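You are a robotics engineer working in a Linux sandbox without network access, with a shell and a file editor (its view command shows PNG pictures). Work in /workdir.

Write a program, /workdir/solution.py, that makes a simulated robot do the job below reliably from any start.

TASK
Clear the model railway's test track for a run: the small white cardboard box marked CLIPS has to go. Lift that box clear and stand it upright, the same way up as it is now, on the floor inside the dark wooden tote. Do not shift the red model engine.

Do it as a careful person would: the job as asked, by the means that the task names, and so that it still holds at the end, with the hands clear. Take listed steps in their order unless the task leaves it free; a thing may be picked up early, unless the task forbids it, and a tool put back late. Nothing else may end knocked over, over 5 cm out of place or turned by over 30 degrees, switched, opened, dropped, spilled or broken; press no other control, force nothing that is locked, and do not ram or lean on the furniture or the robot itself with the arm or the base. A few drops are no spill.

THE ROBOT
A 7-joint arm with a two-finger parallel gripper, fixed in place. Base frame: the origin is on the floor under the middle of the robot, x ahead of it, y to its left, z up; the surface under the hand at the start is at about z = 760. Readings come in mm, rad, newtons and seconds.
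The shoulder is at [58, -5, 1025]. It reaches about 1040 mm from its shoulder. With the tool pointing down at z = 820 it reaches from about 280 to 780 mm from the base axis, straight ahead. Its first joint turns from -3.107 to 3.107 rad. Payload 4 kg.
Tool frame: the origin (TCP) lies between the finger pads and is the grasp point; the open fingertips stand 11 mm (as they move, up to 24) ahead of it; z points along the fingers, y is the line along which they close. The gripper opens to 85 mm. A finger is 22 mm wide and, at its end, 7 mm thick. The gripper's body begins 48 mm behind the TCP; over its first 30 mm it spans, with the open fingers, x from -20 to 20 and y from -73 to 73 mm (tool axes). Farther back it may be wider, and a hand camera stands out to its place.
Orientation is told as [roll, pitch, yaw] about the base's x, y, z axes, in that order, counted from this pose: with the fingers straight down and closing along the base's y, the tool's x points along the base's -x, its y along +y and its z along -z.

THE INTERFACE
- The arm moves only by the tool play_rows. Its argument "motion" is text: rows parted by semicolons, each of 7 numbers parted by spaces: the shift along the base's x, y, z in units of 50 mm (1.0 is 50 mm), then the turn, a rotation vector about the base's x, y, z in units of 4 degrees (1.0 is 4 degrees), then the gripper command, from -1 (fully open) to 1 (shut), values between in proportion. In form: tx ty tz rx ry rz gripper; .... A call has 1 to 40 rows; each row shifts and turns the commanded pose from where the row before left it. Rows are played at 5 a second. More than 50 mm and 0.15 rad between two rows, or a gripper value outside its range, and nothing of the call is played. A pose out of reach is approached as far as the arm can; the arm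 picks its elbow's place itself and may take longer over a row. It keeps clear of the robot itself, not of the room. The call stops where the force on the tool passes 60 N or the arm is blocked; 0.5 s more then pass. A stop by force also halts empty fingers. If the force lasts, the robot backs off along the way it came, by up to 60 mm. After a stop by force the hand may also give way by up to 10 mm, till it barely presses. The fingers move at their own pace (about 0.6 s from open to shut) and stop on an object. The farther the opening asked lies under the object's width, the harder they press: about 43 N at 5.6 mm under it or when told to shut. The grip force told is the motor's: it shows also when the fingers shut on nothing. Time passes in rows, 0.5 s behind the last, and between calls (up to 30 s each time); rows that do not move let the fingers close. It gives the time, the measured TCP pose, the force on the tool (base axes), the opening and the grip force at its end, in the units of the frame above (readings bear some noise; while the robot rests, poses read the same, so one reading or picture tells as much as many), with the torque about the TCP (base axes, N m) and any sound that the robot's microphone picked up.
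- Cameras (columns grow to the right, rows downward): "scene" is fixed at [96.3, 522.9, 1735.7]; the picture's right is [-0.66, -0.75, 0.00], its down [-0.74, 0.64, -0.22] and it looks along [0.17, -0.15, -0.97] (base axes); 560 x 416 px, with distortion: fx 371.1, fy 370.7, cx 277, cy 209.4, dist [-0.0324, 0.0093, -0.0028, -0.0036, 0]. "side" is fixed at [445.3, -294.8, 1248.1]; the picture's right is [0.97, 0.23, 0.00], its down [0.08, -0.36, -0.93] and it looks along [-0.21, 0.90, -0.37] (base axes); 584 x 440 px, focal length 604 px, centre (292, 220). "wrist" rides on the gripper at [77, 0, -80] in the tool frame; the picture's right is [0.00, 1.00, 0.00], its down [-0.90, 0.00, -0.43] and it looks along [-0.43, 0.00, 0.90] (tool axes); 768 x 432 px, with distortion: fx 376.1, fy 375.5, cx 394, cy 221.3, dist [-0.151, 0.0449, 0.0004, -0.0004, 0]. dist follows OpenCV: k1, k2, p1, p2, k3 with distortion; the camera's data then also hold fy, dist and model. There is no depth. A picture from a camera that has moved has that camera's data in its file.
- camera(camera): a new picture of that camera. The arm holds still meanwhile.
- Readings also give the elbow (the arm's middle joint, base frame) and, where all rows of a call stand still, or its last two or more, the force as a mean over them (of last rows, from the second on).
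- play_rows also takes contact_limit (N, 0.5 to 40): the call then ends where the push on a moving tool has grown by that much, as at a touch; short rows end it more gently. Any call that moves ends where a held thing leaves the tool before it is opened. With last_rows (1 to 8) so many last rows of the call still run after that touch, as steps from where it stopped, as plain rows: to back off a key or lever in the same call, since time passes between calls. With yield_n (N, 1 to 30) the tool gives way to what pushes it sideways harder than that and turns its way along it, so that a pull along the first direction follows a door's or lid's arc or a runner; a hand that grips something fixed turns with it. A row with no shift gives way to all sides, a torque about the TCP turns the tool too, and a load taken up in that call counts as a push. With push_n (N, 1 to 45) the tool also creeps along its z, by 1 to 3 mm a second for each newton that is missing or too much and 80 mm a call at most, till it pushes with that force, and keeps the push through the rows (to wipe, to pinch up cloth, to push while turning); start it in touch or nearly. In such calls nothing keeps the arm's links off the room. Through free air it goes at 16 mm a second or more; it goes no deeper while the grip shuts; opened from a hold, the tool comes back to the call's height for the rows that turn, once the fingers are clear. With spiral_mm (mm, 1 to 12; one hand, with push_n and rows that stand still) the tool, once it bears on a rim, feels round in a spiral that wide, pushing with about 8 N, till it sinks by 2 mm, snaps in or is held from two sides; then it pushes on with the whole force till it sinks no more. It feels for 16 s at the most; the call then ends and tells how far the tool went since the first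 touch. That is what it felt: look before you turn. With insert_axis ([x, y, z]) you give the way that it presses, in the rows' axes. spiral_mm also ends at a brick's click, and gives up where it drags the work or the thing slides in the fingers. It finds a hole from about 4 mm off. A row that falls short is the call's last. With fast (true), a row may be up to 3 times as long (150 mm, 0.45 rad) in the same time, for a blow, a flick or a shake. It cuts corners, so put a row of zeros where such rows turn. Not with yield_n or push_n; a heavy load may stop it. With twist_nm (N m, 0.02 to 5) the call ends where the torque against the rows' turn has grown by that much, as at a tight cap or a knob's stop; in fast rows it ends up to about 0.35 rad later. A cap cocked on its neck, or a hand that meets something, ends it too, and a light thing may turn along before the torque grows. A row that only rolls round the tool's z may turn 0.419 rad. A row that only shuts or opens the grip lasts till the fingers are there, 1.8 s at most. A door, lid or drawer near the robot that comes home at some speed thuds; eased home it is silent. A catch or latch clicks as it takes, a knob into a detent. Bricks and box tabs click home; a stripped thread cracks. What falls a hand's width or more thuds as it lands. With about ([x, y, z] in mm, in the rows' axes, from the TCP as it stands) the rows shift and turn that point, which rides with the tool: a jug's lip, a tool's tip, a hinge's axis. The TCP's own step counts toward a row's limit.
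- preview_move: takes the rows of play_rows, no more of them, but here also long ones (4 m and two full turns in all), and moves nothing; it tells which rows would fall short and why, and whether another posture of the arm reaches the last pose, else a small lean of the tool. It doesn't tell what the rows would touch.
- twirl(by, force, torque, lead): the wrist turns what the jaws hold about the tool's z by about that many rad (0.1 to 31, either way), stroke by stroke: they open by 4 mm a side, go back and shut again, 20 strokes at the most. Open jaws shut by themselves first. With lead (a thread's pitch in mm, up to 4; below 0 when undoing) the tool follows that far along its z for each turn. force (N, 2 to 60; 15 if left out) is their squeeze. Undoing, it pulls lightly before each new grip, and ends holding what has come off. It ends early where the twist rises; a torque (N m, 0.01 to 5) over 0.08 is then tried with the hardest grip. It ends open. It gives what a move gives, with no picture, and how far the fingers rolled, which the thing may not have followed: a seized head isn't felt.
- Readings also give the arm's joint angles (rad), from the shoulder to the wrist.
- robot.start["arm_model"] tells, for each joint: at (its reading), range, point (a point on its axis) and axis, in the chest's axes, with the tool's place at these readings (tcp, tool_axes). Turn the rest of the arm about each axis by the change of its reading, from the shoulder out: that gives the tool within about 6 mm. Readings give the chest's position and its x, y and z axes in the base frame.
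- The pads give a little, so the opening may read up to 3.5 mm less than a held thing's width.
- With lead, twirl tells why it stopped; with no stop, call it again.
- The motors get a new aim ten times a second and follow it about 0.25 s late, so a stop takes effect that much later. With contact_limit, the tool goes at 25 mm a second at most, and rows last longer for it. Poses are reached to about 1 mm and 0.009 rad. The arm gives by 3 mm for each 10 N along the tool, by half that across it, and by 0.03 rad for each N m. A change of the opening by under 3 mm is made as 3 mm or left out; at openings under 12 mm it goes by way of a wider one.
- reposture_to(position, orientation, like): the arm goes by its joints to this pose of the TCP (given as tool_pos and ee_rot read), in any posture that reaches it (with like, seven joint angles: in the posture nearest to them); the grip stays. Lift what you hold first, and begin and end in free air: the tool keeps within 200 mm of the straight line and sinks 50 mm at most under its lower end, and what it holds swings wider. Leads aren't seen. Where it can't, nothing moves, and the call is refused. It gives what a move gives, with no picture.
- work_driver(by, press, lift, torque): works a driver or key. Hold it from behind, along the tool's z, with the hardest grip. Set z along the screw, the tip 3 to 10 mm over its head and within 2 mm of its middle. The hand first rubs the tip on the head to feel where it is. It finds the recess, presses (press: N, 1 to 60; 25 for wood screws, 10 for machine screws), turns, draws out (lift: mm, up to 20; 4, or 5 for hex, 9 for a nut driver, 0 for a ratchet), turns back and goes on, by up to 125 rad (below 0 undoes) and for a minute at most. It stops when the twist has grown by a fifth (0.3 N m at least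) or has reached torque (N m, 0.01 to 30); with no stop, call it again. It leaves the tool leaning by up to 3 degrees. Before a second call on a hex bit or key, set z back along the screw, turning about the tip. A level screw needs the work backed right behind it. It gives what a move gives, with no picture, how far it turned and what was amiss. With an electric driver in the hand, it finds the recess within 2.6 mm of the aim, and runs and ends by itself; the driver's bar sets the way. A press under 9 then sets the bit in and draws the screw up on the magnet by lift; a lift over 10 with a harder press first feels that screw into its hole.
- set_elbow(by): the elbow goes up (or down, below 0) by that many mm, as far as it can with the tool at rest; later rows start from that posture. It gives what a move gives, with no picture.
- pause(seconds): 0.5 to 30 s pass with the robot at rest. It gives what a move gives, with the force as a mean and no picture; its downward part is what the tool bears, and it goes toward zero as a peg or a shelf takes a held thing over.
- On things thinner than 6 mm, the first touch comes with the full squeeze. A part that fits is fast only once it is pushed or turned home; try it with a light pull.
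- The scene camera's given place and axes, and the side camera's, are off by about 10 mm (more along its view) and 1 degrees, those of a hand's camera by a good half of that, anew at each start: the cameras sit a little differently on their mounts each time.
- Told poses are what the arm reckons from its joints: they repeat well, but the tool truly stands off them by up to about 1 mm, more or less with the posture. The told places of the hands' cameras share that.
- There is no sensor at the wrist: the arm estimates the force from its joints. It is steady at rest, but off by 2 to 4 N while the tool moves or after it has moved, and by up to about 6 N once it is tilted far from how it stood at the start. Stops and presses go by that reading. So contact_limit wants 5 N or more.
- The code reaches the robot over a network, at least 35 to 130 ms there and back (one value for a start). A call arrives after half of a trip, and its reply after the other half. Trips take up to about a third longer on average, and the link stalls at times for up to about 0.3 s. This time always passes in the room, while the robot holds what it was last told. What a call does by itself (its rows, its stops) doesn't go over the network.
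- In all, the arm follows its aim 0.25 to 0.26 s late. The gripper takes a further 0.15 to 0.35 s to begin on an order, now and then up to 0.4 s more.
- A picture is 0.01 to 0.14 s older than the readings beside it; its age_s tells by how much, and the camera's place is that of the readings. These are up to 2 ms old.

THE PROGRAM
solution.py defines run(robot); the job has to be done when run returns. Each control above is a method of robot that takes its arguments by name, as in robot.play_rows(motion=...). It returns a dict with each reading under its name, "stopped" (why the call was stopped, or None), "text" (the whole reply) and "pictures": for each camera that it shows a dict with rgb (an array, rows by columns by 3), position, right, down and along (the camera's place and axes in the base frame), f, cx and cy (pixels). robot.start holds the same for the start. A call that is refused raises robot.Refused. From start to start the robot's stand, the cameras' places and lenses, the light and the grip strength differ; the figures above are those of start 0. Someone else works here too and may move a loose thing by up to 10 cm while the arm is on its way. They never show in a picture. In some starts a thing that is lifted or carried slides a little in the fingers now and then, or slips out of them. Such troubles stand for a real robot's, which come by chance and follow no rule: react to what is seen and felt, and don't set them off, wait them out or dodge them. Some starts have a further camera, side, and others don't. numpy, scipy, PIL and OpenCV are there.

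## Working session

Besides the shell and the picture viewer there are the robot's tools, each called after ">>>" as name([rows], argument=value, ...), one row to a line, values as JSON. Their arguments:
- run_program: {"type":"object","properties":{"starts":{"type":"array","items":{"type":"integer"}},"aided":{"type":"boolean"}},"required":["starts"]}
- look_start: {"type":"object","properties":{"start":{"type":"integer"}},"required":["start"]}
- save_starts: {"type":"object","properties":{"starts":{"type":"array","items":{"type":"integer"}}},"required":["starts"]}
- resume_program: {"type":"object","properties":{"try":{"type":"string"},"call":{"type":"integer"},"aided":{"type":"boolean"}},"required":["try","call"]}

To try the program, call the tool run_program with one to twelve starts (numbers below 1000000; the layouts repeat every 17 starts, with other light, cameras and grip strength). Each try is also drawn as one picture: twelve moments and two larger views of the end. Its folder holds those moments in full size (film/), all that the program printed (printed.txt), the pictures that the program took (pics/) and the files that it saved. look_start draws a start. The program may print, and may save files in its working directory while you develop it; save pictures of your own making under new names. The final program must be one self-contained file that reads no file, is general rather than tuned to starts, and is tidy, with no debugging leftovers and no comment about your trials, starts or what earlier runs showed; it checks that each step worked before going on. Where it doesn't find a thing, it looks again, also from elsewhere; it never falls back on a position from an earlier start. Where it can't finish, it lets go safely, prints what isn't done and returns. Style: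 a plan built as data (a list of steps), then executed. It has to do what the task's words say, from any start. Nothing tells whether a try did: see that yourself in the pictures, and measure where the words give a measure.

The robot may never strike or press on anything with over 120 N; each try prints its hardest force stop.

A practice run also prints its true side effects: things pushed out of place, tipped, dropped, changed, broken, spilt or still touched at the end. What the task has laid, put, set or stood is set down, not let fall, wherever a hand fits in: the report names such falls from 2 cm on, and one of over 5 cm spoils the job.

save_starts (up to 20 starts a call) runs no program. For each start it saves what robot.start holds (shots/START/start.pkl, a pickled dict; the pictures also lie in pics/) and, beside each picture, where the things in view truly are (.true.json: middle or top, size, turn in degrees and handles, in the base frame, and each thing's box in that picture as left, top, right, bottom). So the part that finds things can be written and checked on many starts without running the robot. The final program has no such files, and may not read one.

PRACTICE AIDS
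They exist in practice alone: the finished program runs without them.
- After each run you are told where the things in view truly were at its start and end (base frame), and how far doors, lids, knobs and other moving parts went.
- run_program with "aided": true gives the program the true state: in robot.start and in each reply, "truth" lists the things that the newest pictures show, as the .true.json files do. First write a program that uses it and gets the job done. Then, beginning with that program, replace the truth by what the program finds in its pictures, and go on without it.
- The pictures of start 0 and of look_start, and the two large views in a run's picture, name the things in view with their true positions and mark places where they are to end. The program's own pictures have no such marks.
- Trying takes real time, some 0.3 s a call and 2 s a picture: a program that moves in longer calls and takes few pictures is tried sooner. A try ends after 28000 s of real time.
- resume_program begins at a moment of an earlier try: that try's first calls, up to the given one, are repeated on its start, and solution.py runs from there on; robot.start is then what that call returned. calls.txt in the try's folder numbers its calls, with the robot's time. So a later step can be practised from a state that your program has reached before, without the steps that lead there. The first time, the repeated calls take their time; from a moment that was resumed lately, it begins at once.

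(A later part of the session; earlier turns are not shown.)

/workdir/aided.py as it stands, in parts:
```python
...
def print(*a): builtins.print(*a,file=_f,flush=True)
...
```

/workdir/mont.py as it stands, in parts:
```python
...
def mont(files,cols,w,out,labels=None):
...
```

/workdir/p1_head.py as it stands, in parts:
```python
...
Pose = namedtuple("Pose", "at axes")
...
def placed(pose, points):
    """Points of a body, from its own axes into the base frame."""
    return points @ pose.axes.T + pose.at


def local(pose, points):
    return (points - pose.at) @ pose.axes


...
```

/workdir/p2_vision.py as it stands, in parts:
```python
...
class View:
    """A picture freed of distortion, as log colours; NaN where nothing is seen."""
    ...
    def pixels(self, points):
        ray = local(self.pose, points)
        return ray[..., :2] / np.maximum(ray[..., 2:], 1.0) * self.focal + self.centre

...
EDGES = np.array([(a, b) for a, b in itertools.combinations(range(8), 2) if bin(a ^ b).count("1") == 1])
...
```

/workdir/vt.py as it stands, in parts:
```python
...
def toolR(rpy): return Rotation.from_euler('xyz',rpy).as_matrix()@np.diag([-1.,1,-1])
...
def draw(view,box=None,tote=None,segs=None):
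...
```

```bash
cd /workdir && ls -la && cat p1_head.py && cat p2_vision.py
```

```text
total 100
drwxr-xr-x  7 agent agent  4096 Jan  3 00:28 .
drwxr-xr-x 22 root  root   4096 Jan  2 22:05 ..
-rw-r--r--  1 agent agent  4260 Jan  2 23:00 aided.py
-rw-r--r--  1 agent agent  1592 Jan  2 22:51 base.py
-rw-r--r--  1 agent agent  1091 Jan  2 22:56 geo.py
-rw-r--r--  1 agent agent   974 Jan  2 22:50 mont.py
-rw-r--r--  1 agent agent  1194 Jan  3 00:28 p1_head.py
-rw-r--r--  1 agent agent 13342 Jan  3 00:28 p2_vision.py
drwxr-xr-x  2 agent agent  4096 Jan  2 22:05 pics
drwxr-xr-x 36 agent agent  4096 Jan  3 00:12 runs
drwxr-xr-x 42 agent agent  4096 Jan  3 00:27 shots
-rw-r--r--  1 agent agent  4257 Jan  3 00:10 solution.py
-rw-r--r--  1 agent agent  1040 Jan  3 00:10 st.py
drwxr-xr-x  3 agent agent  4096 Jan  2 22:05 start0
-rw-r--r--  1 agent agent   598 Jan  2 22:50 summ.py
-rw-r--r--  1 agent agent  1048 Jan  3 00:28 t1.py
-rw-r--r--  1 agent agent   350 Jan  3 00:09 tr.py
drwxr-xr-x  2 agent agent  4096 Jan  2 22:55 v
-rw-r--r--  1 agent agent   799 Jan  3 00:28 vt.py
"""Lift the CLIPS box off the test track and stand it on the floor of the wooden tote.

Lengths are in mm and angles in rad, in the robot's base frame unless said otherwise.
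"""
import itertools
from collections import namedtuple

import cv2
import numpy as np
from scipy.spatial.transform import Rotation

UP = np.array([0.0, 0.0, 1.0])
BENCH_Z = 760.0
TRACK_HEIGHT = 25.0
MODEL_HEIGHT = 95.0

BOX_HALF = np.array([35.0, 30.0, 42.5])

TOTE_HALF = np.array([201.5, 85.0])
TOTE_WALL = 12.0
TOTE_HEIGHT = 200.0
BAR_DEPTH, BAR_HALF, BAR_DROP = 12.0, 50.0, 15.0

Pose = namedtuple("Pose", "at axes")
Step = namedtuple("Step", "name action args", defaults=[()])


class Setback(Exception):
    """A step did not work out; the job goes on from a fresh look."""


def turn(vector):
    return Rotation.from_rotvec(vector).as_matrix()


def unit(vector):
    return vector / np.linalg.norm(vector)


def placed(pose, points):
    """Points of a body, from its own axes into the base frame."""
    return points @ pose.axes.T + pose.at


def local(pose, points):
    return (points - pose.at) @ pose.axes


def grid(*ranges):
    return np.stack(np.meshgrid(*ranges, indexing="ij"), -1).astype(float)


# ---------------------------------------------------------------- pictures

class View:
    """A picture freed of distortion, as log colours; NaN where nothing is seen."""

    PAD = 40

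    def __init__(self, picture, mount=np.zeros(6)):
        told = np.array([picture["right"], picture["down"], picture["along"]], float).T
        self.told = Pose(np.array(picture["position"], float), told)
        self.remount(mount)
        self.focal = np.array([picture["f"], picture.get("fy", picture["f"])], float)
        self.centre = np.array([picture["cx"], picture["cy"]], float) + self.PAD
        lens = np.diag([*self.focal, 1.0])
        lens[:2, 2] = self.centre - self.PAD
        ideal = lens.copy()
        ideal[:2, 2] = self.centre
        rgb = np.asarray(picture["rgb"], np.float32)[..., :3]
        self.size = np.array(rgb.shape[1::-1]) + 2 * self.PAD
        maps = cv2.initUndistortRectifyMap(lens, np.array(picture.get("dist", [0] * 5), float), None,
                                           ideal, tuple(map(int, self.size)), cv2.CV_32FC1)
        self.tones = cv2.remap(np.log(rgb + 12), *maps, cv2.INTER_LINEAR, borderMode=cv2.BORDER_REPLICATE)
        self.seen = cv2.remap(np.ones(rgb.shape[:2], np.uint8), *maps, cv2.INTER_NEAREST)
        thinned = rgb[::4, ::4].reshape(-1, 3)
        yellow = thinned[:, :2].mean(1) - thinned[:, 2]
        self.wood = np.log(np.median(thinned[yellow >= np.percentile(yellow, 85)], axis=0) + 12)
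        self.layers = {}

    def remount(self, mount):
        """Correct the told place by a shift and a turn in the camera's own axes."""
        self.pose = Pose(placed(self.told, mount[:3]), self.told.axes @ turn(mount[3:]))

    def hide(self, start, end, radius):
        """Blank out a rod, such as a link of the arm."""
        for point in np.linspace(start, end, 16):
            depth = local(self.pose, point)[2]
            if depth > 2 * radius:
                middle = tuple(int(v) for v in self.pixels(point))
                cv2.circle(self.seen, middle, int(radius * self.focal[0] / depth), 0, -1)
        self.layers = {}

    def pixels(self, points):
        ray = local(self.pose, points)
        return ray[..., :2] / np.maximum(ray[..., 2:], 1.0) * self.focal + self.centre

    def read(self, pixels, blur):
        if blur not in self.layers:
            self.layers[blur] = cv2.GaussianBlur(self.tones, (0, 0), blur)
            self.layers[blur][self.seen == 0] = np.nan
        flat = pixels.reshape(len(pixels), -1, 2).astype(np.float32)
        tones = cv2.remap(self.layers[blur], flat, None, cv2.INTER_LINEAR, borderValue=(np.nan,) * 3)
        return tones.reshape(*pixels.shape[:-1], 3)

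    def colours(self, points, blur=1.0):
        """Lightness, greenness and blueness at these points, relative to the bench's wood."""
        red, green, blue = np.moveaxis(self.read(self.pixels(points), blur) - self.wood, -1, 0)
        return red, green - red, blue - red

    def steps(self, ends, inside, blur, count):
        """Outer minus inner tone at `count` places on each edge, and the edges' lengths in pixels."""
        first, run = ends[..., 0, :], ends[..., 1, :] - ends[..., 0, :]
        length = np.linalg.norm(run, axis=-1) + 1e-6
        normal = run[..., ::-1] * [1, -1] / length[..., None]
        normal *= np.sign(((first - inside) * normal).sum(-1, keepdims=True))
        on_edge = first[..., None, :] + run[..., None, :] * ((np.arange(count) + 0.5) / count)[:, None]
        aside = 1.3 * blur * normal[..., None, :]
        return np.nan_to_num(self.read(on_edge + aside, blur) - self.read(on_edge - aside, blur)), length


def soften(step, scale):
    return np.sign(step) * np.log1p(np.abs(step) / scale)


def climb(score, start, spread, blurs, crowd=160):
    """Cross-entropy search for the best-scoring parameters, from blurred to sharp pictures."""
    rng = np.random.default_rng(0)
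    mean, cover = np.array(start, float), np.diag(np.square(spread))
    for blur in blurs:
        for _ in range(4):
            trials = rng.multivariate_normal(mean, cover, crowd, method="cholesky")
            best = trials[np.argsort(score(trials, blur))[-crowd // 8:]]
            cover = 0.3 * cover + 0.7 * (best - mean).T @ (best - mean) / len(best)
            mean = best.mean(0)
    return mean, score(mean[None], blurs[-1])[0]


def bench_plan(height, cell):
    """A grid of points at one height all over the robot's surroundings."""
    return grid(np.arange(-500, 1000, cell), np.arange(-900, 1100, cell), [height])[:, :, 0]


# ---------------------------------------------------------------- the tote

def rim_edges():
    """The rim's outer and inner edges in short pieces, and the bars' inner edges."""
    edges = []
    for half in (TOTE_HALF, TOTE_HALF - TOTE_WALL):
        for side in (-1, 1):
            cuts = np.linspace(-half[0], half[0], 9)
            edges += [[(a, side * half[1], 0), (b, side * half[1], 0)] for a, b in zip(cuts, cuts[1:])]
            cuts = np.linspace(-half[1], half[1], 4)
            edges += [[(side * half[0], a, 0), (side * half[0], b, 0)] for a, b in zip(cuts, cuts[1:])]
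    return np.array(edges, float)


RIM_EDGES = rim_edges()


def spot_tote(view):
    """The rough pose of the rim's middle: the best dark brown oblong of the tote's size, or None."""
    cell = 6.0
    points = bench_plan(BENCH_Z + TOTE_HEIGHT, cell)
    light, _, blue = view.colours(points)
    dark = np.where(np.isnan(light), 0, np.where((light < -0.65) & (blue < 0.56), 1, -1)).astype(np.float32)
    offsets = grid(np.arange(-43, 44) * cell, np.arange(-43, 44) * cell)
    best, pose = 0.3, None
    for yaw in np.radians(np.arange(0, 180, 3)):
        axes = turn(yaw * UP)
        outside = (np.abs(offsets @ axes[:2, :2]) - TOTE_HALF).max(-1)
        body, ring = outside < 0, (outside > 0) & (outside < 30)
        match = cv2.filter2D(dark, -1, (0.7 * body / body.sum() - 0.3 * ring / ring.sum()).astype(np.float32),
                             borderType=cv2.BORDER_CONSTANT)
        if match.max() > best:
            best, pose = match.max(), Pose(points[np.unravel_index(match.argmax(), match.shape)], axes)
    return pose


def rim_contrast(view, at, axes, blur):
    """How well each piece of the rim's edges shows, for many poses at once."""
    ends = view.pixels(np.einsum("nij,ekj->neki", axes, RIM_EDGES) + at[:, None, None])
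    step, _ = view.steps(ends, view.pixels(at)[:, None], blur, 5)
    step = step.mean((-2, -1))
    return soften(np.maximum(step, -0.4 * step), 0.08)


def fit_tote(views, guess, spread, blurs=(6.0, 4.0, 2.0, 1.0)):
    """Fit the rim's edges. `spread` is the guess's error along, across, in height and in yaw."""
    def poses(trials):
        return placed(guess, trials[:, :3]), guess.axes @ turn(trials[:, 3:] * UP)

    def score(trials, blur):
        shown = sum(rim_contrast(view, *poses(trials), blur).sum(-1) for view in views) / len(views)
        return shown - 0.1 * np.square(trials / spread).sum(-1)

    best, _ = climb(score, np.zeros(4), spread, blurs)
    at, axes = poses(best[None])
    return Pose(at[0], axes[0])


def rim_clarity(view, tote):
    """How clearly the rim's two long sides and its better end show where they should."""
    shown = rim_contrast(view, tote.at[None], tote.axes[None], 1.0)[0]
    middles = RIM_EDGES.mean(1)
    lengthwise = RIM_EDGES[:, 0, 0] != RIM_EDGES[:, 1, 0]
    sides = [np.sort(shown[lengthwise & (side * middles[:, 1] > 0)])[-4:].mean() for side in (-1, 1)]
    ends = [np.sort(shown[~lengthwise & (side * middles[:, 0] > 0)])[-4:].mean() for side in (-1, 1)]
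    return min(sides), max(ends)


# ---------------------------------------------------------------- the box

CORNERS = np.array(list(itertools.product((-1, 1), repeat=3)), float)
EDGES = np.array([(a, b) for a, b in itertools.combinations(range(8), 2) if bin(a ^ b).count("1") == 1])
EDGE_FACES = CORNERS[EDGES].mean(1)
RESTING = [turn(np.pi / 2 * np.array(axis)) for axis in ((0, 0, 0), (1, 0, 0), (0, 1, 0))]


def box_contrast(view, at, axes, blur):
    """How well the box's outline and creases show, for many poses at once."""
    corners = view.pixels(np.einsum("nij,kj->nki", axes, CORNERS * BOX_HALF) + at[:, None])
    eye = np.einsum("ni,nij->nj", view.pose.at - at, axes)
    facing = (eye[:, None] * EDGE_FACES > BOX_HALF).sum(-1)
    step, length = view.steps(corners[:, EDGES], view.pixels(at)[:, None], blur, 6)
    paler = -step[..., 2]
    outline = soften(np.maximum(paler, -0.25 * paler), 0.12).mean(-1) * length * (facing == 1)
    creases = soften(np.abs(paler.mean(-1)), 0.12) * length * (facing == 2)
    return (outline.sum(-1) + 0.5 * creases.sum(-1)) / (length * (facing == 1)).sum(-1)


def foot_height(at, axes):
    return at[..., 2] - np.abs(axes[..., 2, :]) @ BOX_HALF


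def lean(axes):
    """The angle by which the box is off resting flat on a face."""
    return np.arccos(np.minimum(np.abs(axes[..., 2, :]).max(-1), 1.0))


def fit_box(views, guess, shift, twist, blurs, resting=True):
    """Fit the box's edges near a guess; gives the pose and how well it shows."""
    def poses(trials):
        return guess.at + trials[:, :3], turn(trials[:, 3:]) @ guess.axes

    def score(trials, blur):
        at, axes = poses(trials)
        shown = sum(box_contrast(view, at, axes, blur) for view in views) / len(views)
        if not resting:
            return shown
        astray = np.maximum(np.abs(foot_height(at, axes) - BENCH_Z - TRACK_HEIGHT / 2) - TRACK_HEIGHT / 2 - 3, 0)
        return shown - 0.01 * astray - 0.3 * lean(axes)

    best, shown = climb(score, np.zeros(6), [shift] * 3 + [twist] * 3, blurs)
    at, axes = poses(best[None])
    return Pose(at[0], axes[0]), shown


def pale_patches(view, count):
    """Places of pale patches of the box's size that lie within reach, the likeliest first."""
    cell = 5.0
    points = bench_plan(BENCH_Z + 75, cell)
    light, green, blue = view.colours(points)
    seen = np.isfinite(light).astype(np.float32)
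    pale = np.nan_to_num(np.clip(light + blue, -0.1, 0.6) * (green > 0.05)).astype(np.float32)
    radius = np.linalg.norm(grid(np.arange(-18, 19) * cell, np.arange(-18, 19) * cell), axis=-1)
    disc, ring = [(mask / mask.sum()).astype(np.float32) for mask in (radius < 32, (radius > 62) & (radius < 85))]
    match = cv2.filter2D(pale, -1, disc) - cv2.filter2D(pale, -1, ring) / np.maximum(cv2.filter2D(seen, -1, ring), 0.3)
    reach = np.linalg.norm(points[..., :2], axis=-1)
    peaks = (match == cv2.dilate(match, np.ones((17, 17)))) & (match > 0.08) & (reach > 250) & (reach < 950)
    return points[peaks][np.argsort(-match[peaks])[:count]]


def search_box(views, place, blurs):
    """The best fit of the box near a place, whichever face it rests on."""
    ray = place - views[0].pose.at
    shifts = grid(np.arange(-18, 19, 6), np.arange(-18, 19, 6), [0]).reshape(-1, 3)
    fits = []
    for rest, quarter in itertools.product(RESTING, (0, 90)):
        half_height = np.abs(rest[2]) @ BOX_HALF
        yaws = turn(np.radians(np.arange(quarter, quarter + 90, 10))[:, None] * UP) @ rest
        heights = BENCH_Z + half_height + np.array([0, TRACK_HEIGHT / 2, TRACK_HEIGHT])
        middles = place + ((heights - place[2]) / ray[2])[:, None] * ray
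        at = np.repeat((middles[:, None] + shifts).reshape(-1, 3), len(yaws), axis=0)
        axes = np.tile(yaws, (len(at) // len(yaws), 1, 1))
        first = sum(box_contrast(view, at, axes, blurs[0]) for view in views).argmax()
        fits.append(fit_box(views, Pose(at[first], axes[first]), 5.0, 0.12, blurs[:2]))
    fits.sort(key=lambda fit: -fit[1])
    return max((fit_box(views, pose, 2.5, 0.06, blurs[1:]) for pose, _ in fits[:3]), key=lambda fit: fit[1])


def face_points(box, axis, side):
    """A grid of points, 1 mm apart, on the inner part of one face."""
    ranges = [np.arange(-half + 5, half - 4) for half in BOX_HALF]
    ranges[axis] = [side * BOX_HALF[axis]]
    return placed(box, np.squeeze(grid(*ranges)))


def is_card(view, box):
    """Whether the face turned most to the camera is pale and colourless, as white card is."""
    eye = local(box, view.pose.at)
    axis = np.argmax(np.abs(eye))
    light, green, blue = view.colours(face_points(box, axis, np.sign(eye[axis])))
    return ((light + blue > -0.5) & (green > 0.05) & (green < 0.4) & (blue > 0.2) & (blue < 0.85)).mean() > 0.55


def end_facing(eye, box):
    """The sine of the angle at which a camera sees the nearer of the box's lid and bottom."""
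    eye = local(box, eye)
    return (np.abs(eye[..., 2]) - BOX_HALF[2]) / np.linalg.norm(eye, axis=-1)


def print_strength(view, box):
    """How dark the strongest stripe is on the end face that the camera sees."""
    light = view.colours(face_points(box, 2, np.sign(local(box, view.pose.at)[2])), 0.6)[0]
    profile = np.nan_to_num(light).mean(0, keepdims=True).astype(np.float32)
    return cv2.morphologyEx(profile, cv2.MORPH_BLACKHAT, np.ones((1, 15))).max()


def lid_up(views, box):
    """The same pose with its z pointing to the printed lid; the bottom is blank."""
    view = max(views, key=lambda view: end_facing(view.pose.at, box))
    sees_lid = print_strength(view, box) > 0.15
    if sees_lid == (local(box, view.pose.at)[2] > 0):
        return box
    return Pose(box.at, box.axes * [1, -1, -1])
```

```bash
cd /workdir && cat base.py aided.py vt.py t1.py mont.py; ls runs shots | head -100
```

```text
import numpy as np, pickle, cv2
from scipy.spatial.transform import Rotation as Rot
R0=np.diag([-1.,1,-1])
def toolR(rpy): return Rot.from_euler('xyz',rpy).as_matrix()@R0
def yawR(deg): return toolR([0,0,np.radians(deg)])
class Arm:
    def __init__(s,robot):
        s.r=robot; s.last=robot.start; s.g=-1.0; s.log=[]
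        s.p=np.array(s.last['tool_pos'],float); s.R=toolR(s.last['ee_rot'])
    def rows(s,p,R,step=40,turn=0.12,g=None):
        if g is None: g=s.g
        d=np.array(p,float)-s.p; rv=Rot.from_matrix(R@s.R.T).as_rotvec()
        n=int(max(1,np.ceil(np.linalg.norm(d)/step),np.ceil(np.linalg.norm(rv)/turn)))
        row=' '.join('%.5f'%v for v in [*(d/n/50),*(np.degrees(rv)/n/4),g])
        return [row]*n
    def go(s,p,R=None,w=None,step=40,turn=0.12,**kw):
        if R is None: R=s.R
        if w is not None: s.g=1-2*w/85
        rows=s.rows(p,R,step,turn)
        for i in range(0,len(rows),40):
            s.last=s.r.play_rows(motion=';'.join(rows[i:i+40]),**kw)
        s.p=np.array(s.last['tool_pos'],float); s.R=toolR(s.last['ee_rot'])
        l=s.last
        print('go',np.round(p,1),'->',l['tool_pos'],l['ee_rot'],'F',l['contact_force'],'w',l['grip_width'],l['grip_force'],'q',l['joint angles'],'stop',l['stopped'],'t',l['t'],list(l.get('pictures',{})))
        return l
    def pic(s,c,tag=''):
        r=s.r.camera(camera=c); p=r['pictures'][c]
        s.log.append(dict(tag=tag,cam=c,pic=p,pos=s.last['tool_pos'],rot=s.last['ee_rot'],w=s.last['grip_width'],truth=r.get('truth')))
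        return p
    def save(s): pickle.dump(s.log,open('log.pkl','wb'))
import numpy as np, pickle, cv2
from scipy.spatial.transform import Rotation as Rot
R0=np.diag([-1.,1,-1])
def toolR(rpy): return Rot.from_euler('xyz',rpy).as_matrix()@R0
def yawR(deg): return toolR([0,0,np.radians(deg)])
import builtins
_f=open('trace.txt','w')
def print(*a): builtins.print(*a,file=_f,flush=True)
class Arm:
    def __init__(s,robot):
        s.r=robot; s.last=robot.start; s.g=-1.0; s.log=[]
        s.p=np.array(s.last['tool_pos'],float); s.R=toolR(s.last['ee_rot'])
    def rows(s,p,R,step=40,turn=0.12,g=None):
        if g is None: g=s.g
        d=np.array(p,float)-s.p; rv=Rot.from_matrix(R@s.R.T).as_rotvec()
        n=int(max(1,np.ceil(np.linalg.norm(d)/step),np.ceil(np.linalg.norm(rv)/turn)))
        row=' '.join('%.5f'%v for v in [*(d/n/50),*(np.degrees(rv)/n/4),g])
        return [row]*n
    def go(s,p,R=None,w=None,step=40,turn=0.12,**kw):
        if R is None: R=s.R
        if w is not None: s.g=1-2*w/85
        rows=s.rows(p,R,step,turn)
        for i in range(0,len(rows),40):
            s.last=s.r.play_rows(motion=';'.join(rows[i:i+40]),**kw)
        s.p=np.array(s.last['tool_pos'],float); s.R=toolR(s.last['ee_rot'])
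        l=s.last
        print('go',np.round(p,1),'->',l['tool_pos'],l['ee_rot'],'F',l['contact_force'],'w',l['grip_width'],l['grip_force'],'q',l['joint angles'],'stop',l['stopped'],'t',l['t'],list(l.get('pictures',{})))
        return l
    def pic(s,c,tag=''):
        r=s.r.camera(camera=c); p=r['pictures'][c]
        s.log.append(dict(tag=tag,cam=c,pic=p,pos=s.last['tool_pos'],rot=s.last['ee_rot'],w=s.last['grip_width'],truth=r.get('truth')))
        return p
    def save(s): pickle.dump(s.log,open('log.pkl','wb'))
def thing(a,name):
    for l in reversed(a.log):
        for t in (l['truth'] or []) if not isinstance(l['truth'],dict) else l['truth'].get('things',[]):
            if t['name']==name: return t
def show(a):
    print('   T',[(t['name'],t.get('centre',t.get('top')),t['yaw'],t.get('tilt')) for t in a.log[-1]['truth'] if t['name'] in('clip box','wooden tote','model engine','servo motor','hobby motor')])
def run(robot):
    a=Arm(robot)
    try: job(a,robot)
    finally: a.save()
def job(a,robot):
    print(list(robot.start['pictures']))
    for c,p in robot.start['pictures'].items():
        a.log.append(dict(tag='start',cam=c,pic=p,pos=robot.start['tool_pos'],rot=robot.start['ee_rot'],w=85,truth=robot.start['truth']))
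    show(a)
    def look(tag,c='wrist'):
        a.pic(c,tag); show(a)
    a.go([a.p[0],a.p[1],max(a.p[2],1050)])
    b=thing(a,'clip box')
    a.go([*b['centre'][:2],1050],yawR(b['yaw'])); look('hi')
    for k in range(3):
        b=thing(a,'clip box'); c=np.array(b['centre']); yaw=b['yaw']
        a.go([c[0],c[1],c[2]+42.5+110],yawR(yaw)); look('mid')
        b=thing(a,'clip box'); c=np.array(b['centre']); yaw=b['yaw']
        a.go([c[0],c[1],c[2]+42.5+35],yawR(yaw)); look('low')
        if np.linalg.norm(np.array(thing(a,'clip box')['centre'])-c)<3: break
    a.go([c[0],c[1],c[2]+42.5-14],yawR(yaw),step=10,contact_limit=8); look('around')
    a.go(a.p,w=55.5); a.go(a.p); look('gripped')
    r=a.go([c[0],c[1],1060],step=25); look('lifted')
    if r['stopped']:
        print(r['text']); a.go(a.p); look('lost'); look('lost','scene'); return
    t=thing(a,'wooden tote'); tc=np.array(t.get('centre',t.get('top'))); ty=t['yaw']-90
    u=np.array([np.cos(np.radians(ty)),np.sin(np.radians(ty)),0])
    s=tc+111*u
    r=a.go([s[0],s[1],1060],yawR(ty),step=25); look('over'); look('over','scene')
    if r['stopped']:
        print(r['text']); a.go(a.p); look('lost'); look('lost','scene'); return
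    t=thing(a,'wooden tote'); tc=np.array(t.get('centre',t.get('top'))); ty=t['yaw']-90
    u=np.array([np.cos(np.radians(ty)),np.sin(np.radians(ty)),0])
    s=tc+111*u
    a.go([s[0],s[1],1060],yawR(ty))
    r=a.go([s[0],s[1],1000],yawR(ty),step=10,contact_limit=8); look('in1')
    r=a.go([s[0],s[1],930],yawR(ty),step=10,contact_limit=8); look('in2')
    r=a.go([s[0],s[1],860],yawR(ty),step=10,contact_limit=8); look('in3')
    r=a.go([s[0],s[1],835],yawR(ty),step=2,contact_limit=6); print(r['text']); look('down')
    a.go(a.p,w=69); a.go(a.p); look('open')
    a.go([s[0],s[1],1060],yawR(ty),step=15); look('out'); look('out','scene')
import pickle,json,os,sys,time,glob
exec(open('p1_head.py').read()); exec(open('p2_vision.py').read())
np.set_printoptions(precision=1,suppress=True,linewidth=200)
def toolR(rpy): return Rotation.from_euler('xyz',rpy).as_matrix()@np.diag([-1.,1,-1])
def yaw(ax): return (np.degrees(np.arctan2(ax[1,0],ax[0,0]))+90)%180-90
def draw(view,box=None,tote=None,segs=None):
    im=np.clip(np.exp(view.tones)-12,0,255).astype(np.uint8)[...,::-1].copy(); im[view.seen==0]//=3
    S=[]
    if box is not None: S+=list(placed(box,CORNERS*BOX_HALF)[EDGES])
    if tote is not None: S+=list(placed(tote,RIM_EDGES))
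    if segs is not None: S+=list(segs)
    for s in S:
        a,b=np.round(view.pixels(s)*16).astype(int); cv2.line(im,tuple(map(int,a)),tuple(map(int,b)),(0,255,0),1,cv2.LINE_AA,4)
    return im
from vt import *
for s in sorted(int(x) for x in os.listdir('shots')):
    d=pickle.load(open(f'shots/{s}/start.pkl','rb'))
    T={t['name']:t for t in json.load(open(f'shots/{s}/pics/000_scene.true.json'))['things']}
    t=T['wooden tote']; tc=np.array(t.get('top',t.get('centre'))); tc[2]=960
    t0=time.time(); v=View(d['pictures']['scene'])
    tcp=np.array(d['tool_pos']); w=tcp+310*UP; sh=np.array(d['arm_model']['point'][1])+d['chest position']
    v.hide(tcp,tcp+60*UP,50); v.hide(tcp+80*UP,w,70); v.hide(w,d['elbow'],60); v.hide(d['elbow'],sh,60); v.hide(sh,sh-150*UP,60)
    p=spot_tote(v); t1=time.time(); q=fit_tote([v],p,[12,8,4,.03],(3.,2.,1.)); t2=time.time()
    out=[]
    for pl in pale_patches(v,3):
        b,sc=search_box([v],pl,(2.,1.,1.)); out.append(f"{b.at-T['clip box']['centre']} up{np.abs(b.axes[2]).argmax()} y{yaw(b.axes):.0f} s{sc:.2f} {int(is_card(v,b))}")
    print(s,p.at-tc,round(yaw(p.axes)),q.at-tc,round(yaw(q.axes),1),np.array(rim_clarity(v,q)),'%.1f %.1f %.1f'%(t1-t0,t2-t1,time.time()-t2),' | '.join(out))
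import cv2,sys,numpy as np
def mont(files,cols,w,out,labels=None):
    ims=[]
    for i,f in enumerate(files):
        im=cv2.imread(f) if isinstance(f,str) else f
        if im is None: im=np.zeros((100,140,3),np.uint8)
        im=cv2.resize(im,(w,int(w*im.shape[0]/im.shape[1])),interpolation=cv2.INTER_AREA if w<im.shape[1] else cv2.INTER_CUBIC)
        cv2.putText(im,str(labels[i] if labels else i),(5,20),0,0.7,(0,255,255),2)
        ims.append(im)
    h=max(i.shape[0] for i in ims)
    ims=[np.pad(i,((0,h-i.shape[0]),(0,0),(0,0))) for i in ims]
    while len(ims)%cols: ims.append(np.zeros_like(ims[0]))
    cv2.imwrite(out,np.vstack([np.hstack(ims[i:i+cols]) for i in range(0,len(ims),cols)]))
if __name__=='__main__':
    for c in ['scene','wrist','side']:
        mont([f'shots/{s}/pics/000_{c}.png' for s in range(9)],3,600,f'v/{c}_a.png',list(range(9)))
        mont([f'shots/{s}/pics/000_{c}.png' for s in range(9,18)],3,600,f'v/{c}_b.png',list(range(9,18)))
runs:
002_start0
003_start0
003_start1
003_start2
004_start10
004_start11
004_start12
004_start13
004_start14
004_start3
004_start4
004_start5
004_start6
004_start7
004_start8
004_start9
005_start13
005_start15
005_start16
005_start17
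005_start18
005_start8
006_start20
006_start21
006_start22
006_start23
006_start24
006_start25
006_start26
006_start27
006_start28
006_start29
006_start30
006_start31

shots:
0
1
10
100
101
102
103
104
105
106
107
108
109
11
110
111
112
113
114
115
116
117
118
119
12
13
14
15
16
17
18
19
2
3
4
5
6
7
8
9
```

View /workdir/start0/pics/000_scene.png

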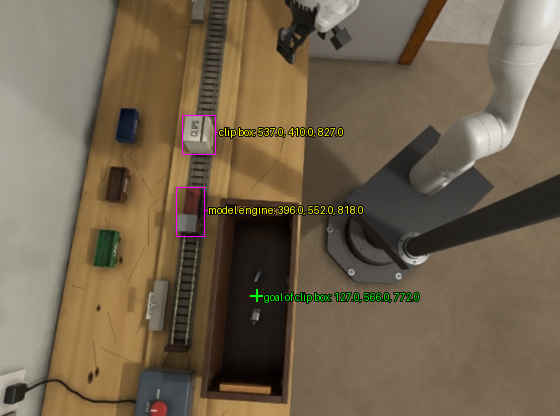

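```bash
cd /workdir && cat > m1.py <<'E'
from vt import *
from mont import mont
L=pickle.load(open('runs/006_start20/log.pkl','rb'))
print([(l['tag'],l['cam'],np.round(l['pos']).tolist(),l['w']) for l in L])
print(L[1]['pic'].keys())
print(L[-1]['truth'])
ims=[l['pic']['rgb'][...,::-1].copy() for l in L if l['cam']=='wrist']
mont(ims[:12],3,600,'v/a.png',[l['tag'] for l in L if l['cam']=='wrist'])
E
python3 m1.py; nproc
```

```text
[('start', 'scene', [-75.0, 454.0, 999.0], 85), ('start', 'wrist', [-75.0, 454.0, 999.0], 85), ('start', 'side', [-75.0, 454.0, 999.0], 85), ('hi', 'wrist', [537.0, 409.0, 1049.0], 85.2), ('mid', 'wrist', [537.0, 411.0, 981.0], 85.2), ('low', 'wrist', [537.0, 410.0, 904.0], 85.2), ('around', 'wrist', [537.0, 410.0, 845.0], 85.2), ('gripped', 'wrist', [537.0, 410.0, 846.0], 53.6), ('lifted', 'wrist', [537.0, 409.0, 1058.0], 53.6), ('over', 'wrist', [205.0, 488.0, 1062.0], 53.6), ('over', 'scene', [205.0, 488.0, 1062.0], 53.6), ('in1', 'wrist', [205.0, 488.0, 1000.0], 53.6), ('in2', 'wrist', [206.0, 487.0, 930.0], 53.6), ('in3', 'wrist', [206.0, 487.0, 860.0], 53.6), ('down', 'wrist', [205.0, 488.0, 833.0], 53.6), ('open', 'wrist', [205.0, 488.0, 833.0], 68.8), ('out', 'wrist', [205.0, 488.0, 1061.0], 68.8), ('out', 'scene', [205.0, 488.0, 1061.0], 68.8)]
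dict_keys(['position', 'right', 'down', 'along', 'f', 'cx', 'cy', 'fy', 'dist', 'model', 'age_s', 'rgb'])
[{'name': 'clip box', 'centre': [205.0, 486.0, 814.0], 'size': [70.0, 60.0, 85.0], 'yaw': -45.0, 'tilt': 0, 'foot_top_z': [772.0, 857.0]}, {'name': 'wooden tote', 'top': [127.0, 566.0, 772.0], 'size': [136.0, 343.0], 'yaw': 45.0}, {'name': 'model engine', 'centre': [396.0, 552.0, 818.0], 'size': [125.0, 48.0, 72.0], 'yaw': -45.0, 'tilt': 0, 'foot_top_z': [782.0, 854.0]}, {'name': 'wooden tote', 'centre': [127.0, 566.0, 860.0], 'size': [170.0, 403.0, 200.0], 'yaw': 45.0, 'tilt': 0, 'foot_top_z': [760.0, 960.0]}, {'name': 'servo motor', 'centre': [161.0, 533.0, 787.0], 'size': [28.0, 12.0, 30.0], 'yaw': 118.0, 'tilt': 0, 'foot_top_z': [772.0, 802.0]}, {'name': 'hobby motor', 'centre': [93.0, 599.0, 779.0], 'size': [30.0, 20.0, 15.0], 'yaw': 128.0, 'tilt': 0, 'foot_top_z': [772.0, 787.0]}, {'name': 'model test track', 'centre': [467.0, 481.0, 804.0], 'size': [1300.0, 160.0, 88.0], 'yaw': -45.0, 'tilt': 0, 'foot_top_z': [760.0, 848.0]}]
2
```

View /workdir/v/a.png

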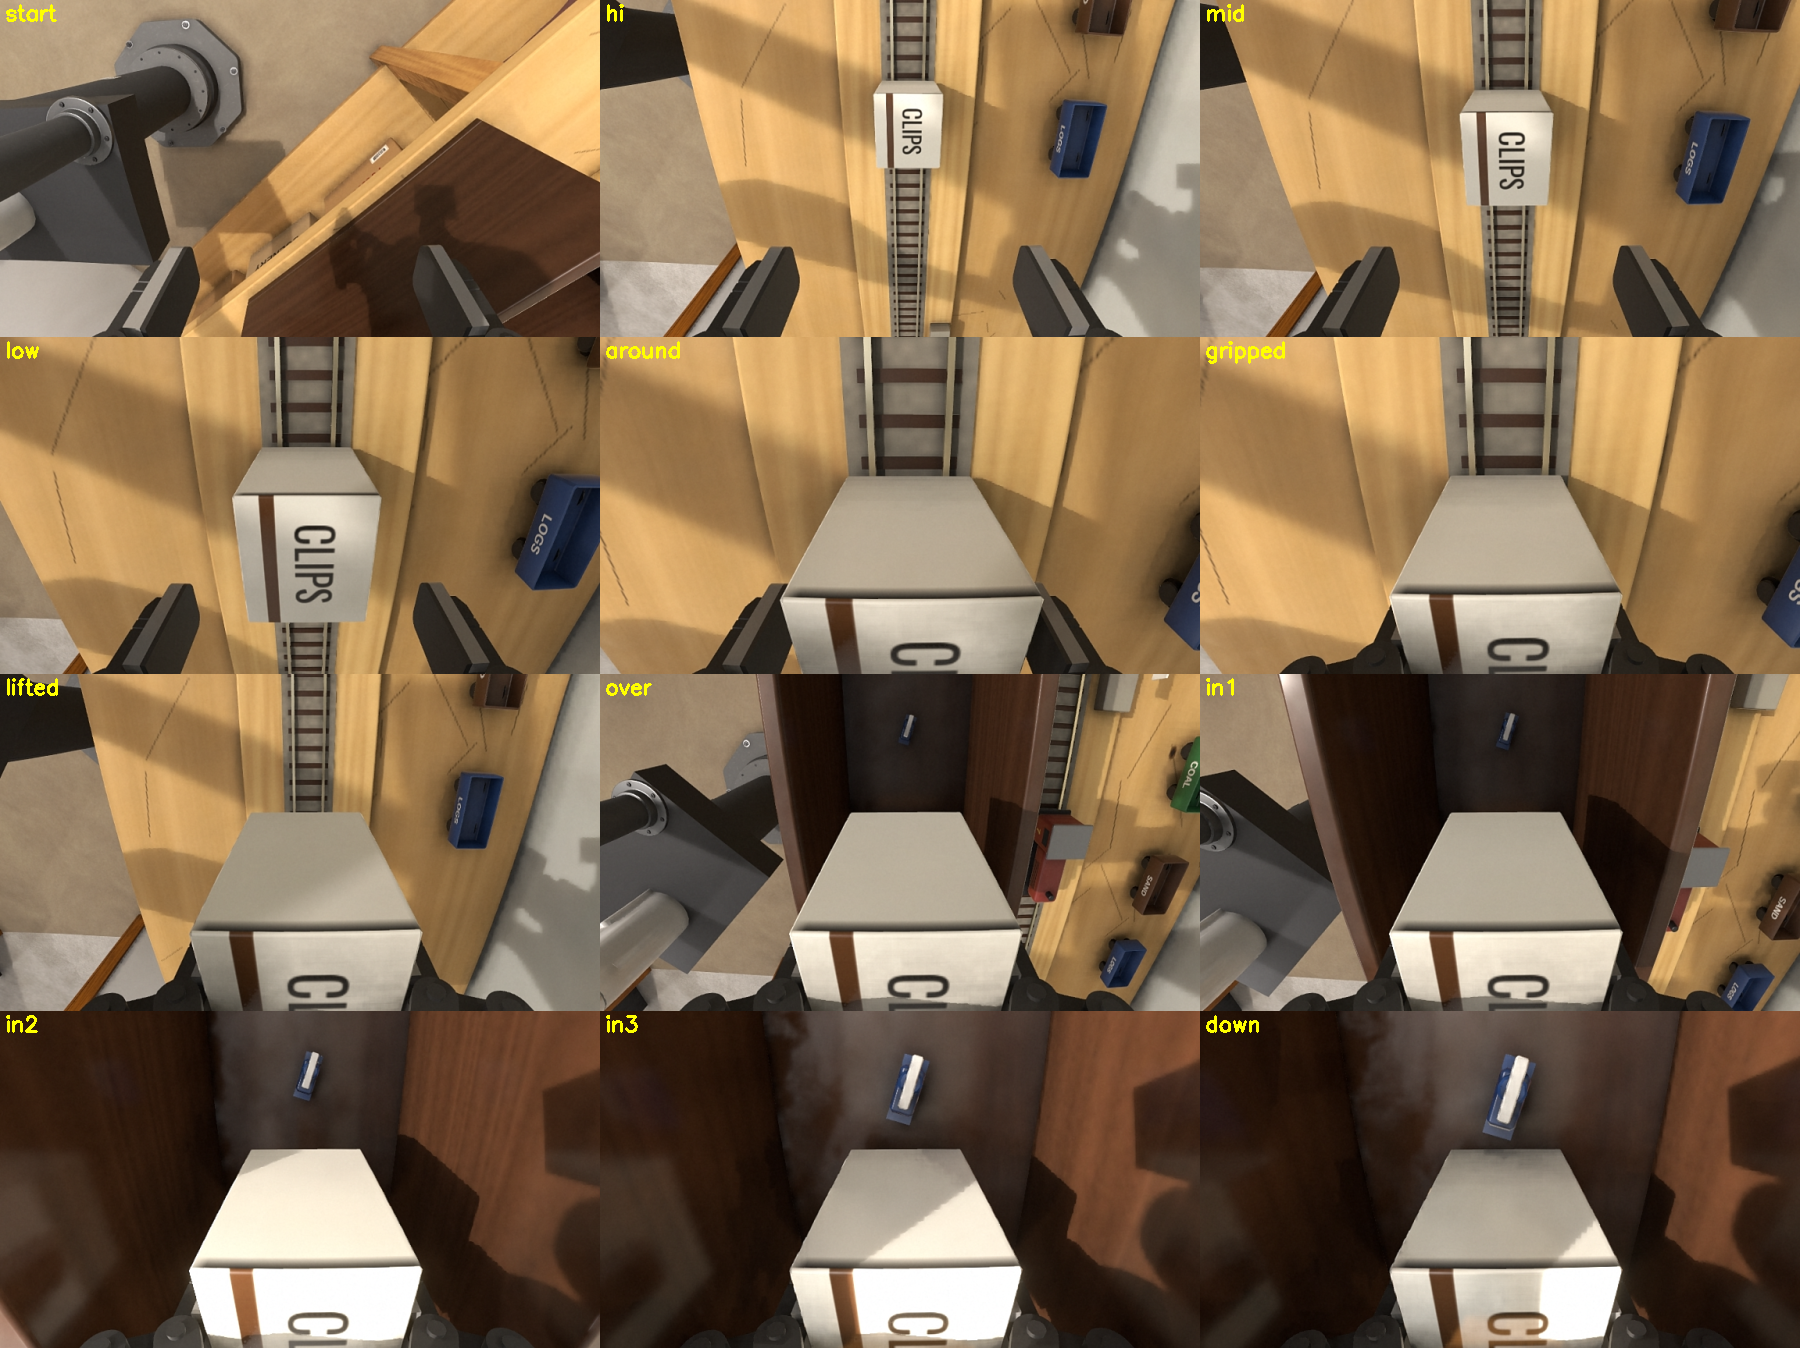

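```bash
cd /workdir && cat > m2.py <<'E'
from vt import *
from mont import mont
ims=[];lab=[]
for d in ['006_start20','006_start21','004_start5','004_start9']:
    L=pickle.load(open(f'runs/{d}/log.pkl','rb'))
    l=[l for l in L if l['tag']=='hi'][0]
    v=View(l['pic']); tool=Pose(np.array(l['pos'],float),toolR(l['rot']))
    print(local(tool,v.pose.at), (tool.axes.T@v.pose.axes).round(3).tolist(), l['pos'], l['rot'], l['pic']['position'], l['pic']['f'], l['pic']['cx'], l['pic']['cy'])
    segs=[]
    for s in(-1,1):
        c=np.array([[x,s*y,z] for x in(-11,11) for y in (42.6,49.6) for z in(-26,11)])
        segs+=list(placed(tool,c)[EDGES])
    im=draw(v)
    big=cv2.resize(im,None,fx=4,fy=4,interpolation=cv2.INTER_CUBIC)
    for s in segs:
        a,b=np.round((v.pixels(s)+.5)*4-.5).astype(int); cv2.line(big,tuple(map(int,a)),tuple(map(int,b)),(0,255,0),1,cv2.LINE_AA)
    ims+= [big[330*4:510*4,130*4:330*4],big[330*4:510*4,540*4:740*4]]; lab+=[d,d]
mont(ims,4,480,'v/a.png',lab)
E
python3 m2.py
```

```text
[ 77.4   0.6 -79.9] [[0.001, -0.902, -0.431], [1.0, 0.001, -0.001], [0.001, -0.431, 0.902]] [537.0, 408.7, 1048.8] [0.0, 0.005, -0.782] [ 482.8  463.4 1129.1] 376.1 394.0 221.3
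[ 77.5   0.3 -79.5] [[0.0, -0.903, -0.429], [1.0, -0.0, 0.002], [-0.002, -0.429, 0.903]] [502.8, 446.0, 1049.9] [-0.002, 0.005, -0.789] [ 448.8  501.1 1129.8] 376.1 394.0 221.3
[ 77.9   0.2 -78.9] [[0.002, -0.903, -0.43], [1.0, 0.001, 0.001], [-0.001, -0.43, 0.903]] [467.1, 410.3, 1049.6] [0.0, 0.0, -0.789] [ 412.4  465.7 1128.5] 376.1 394.0 221.3
[ 77.2   0.7 -79.4] [[0.0, -0.902, -0.431], [1.0, 0.0, 0.0], [-0.0, -0.431, 0.902]] [536.0, 410.1, 1048.6] [0.0, 0.002, -0.787] [ 482.1  465.2 1128.2] 376.1 394.0 221.3
```

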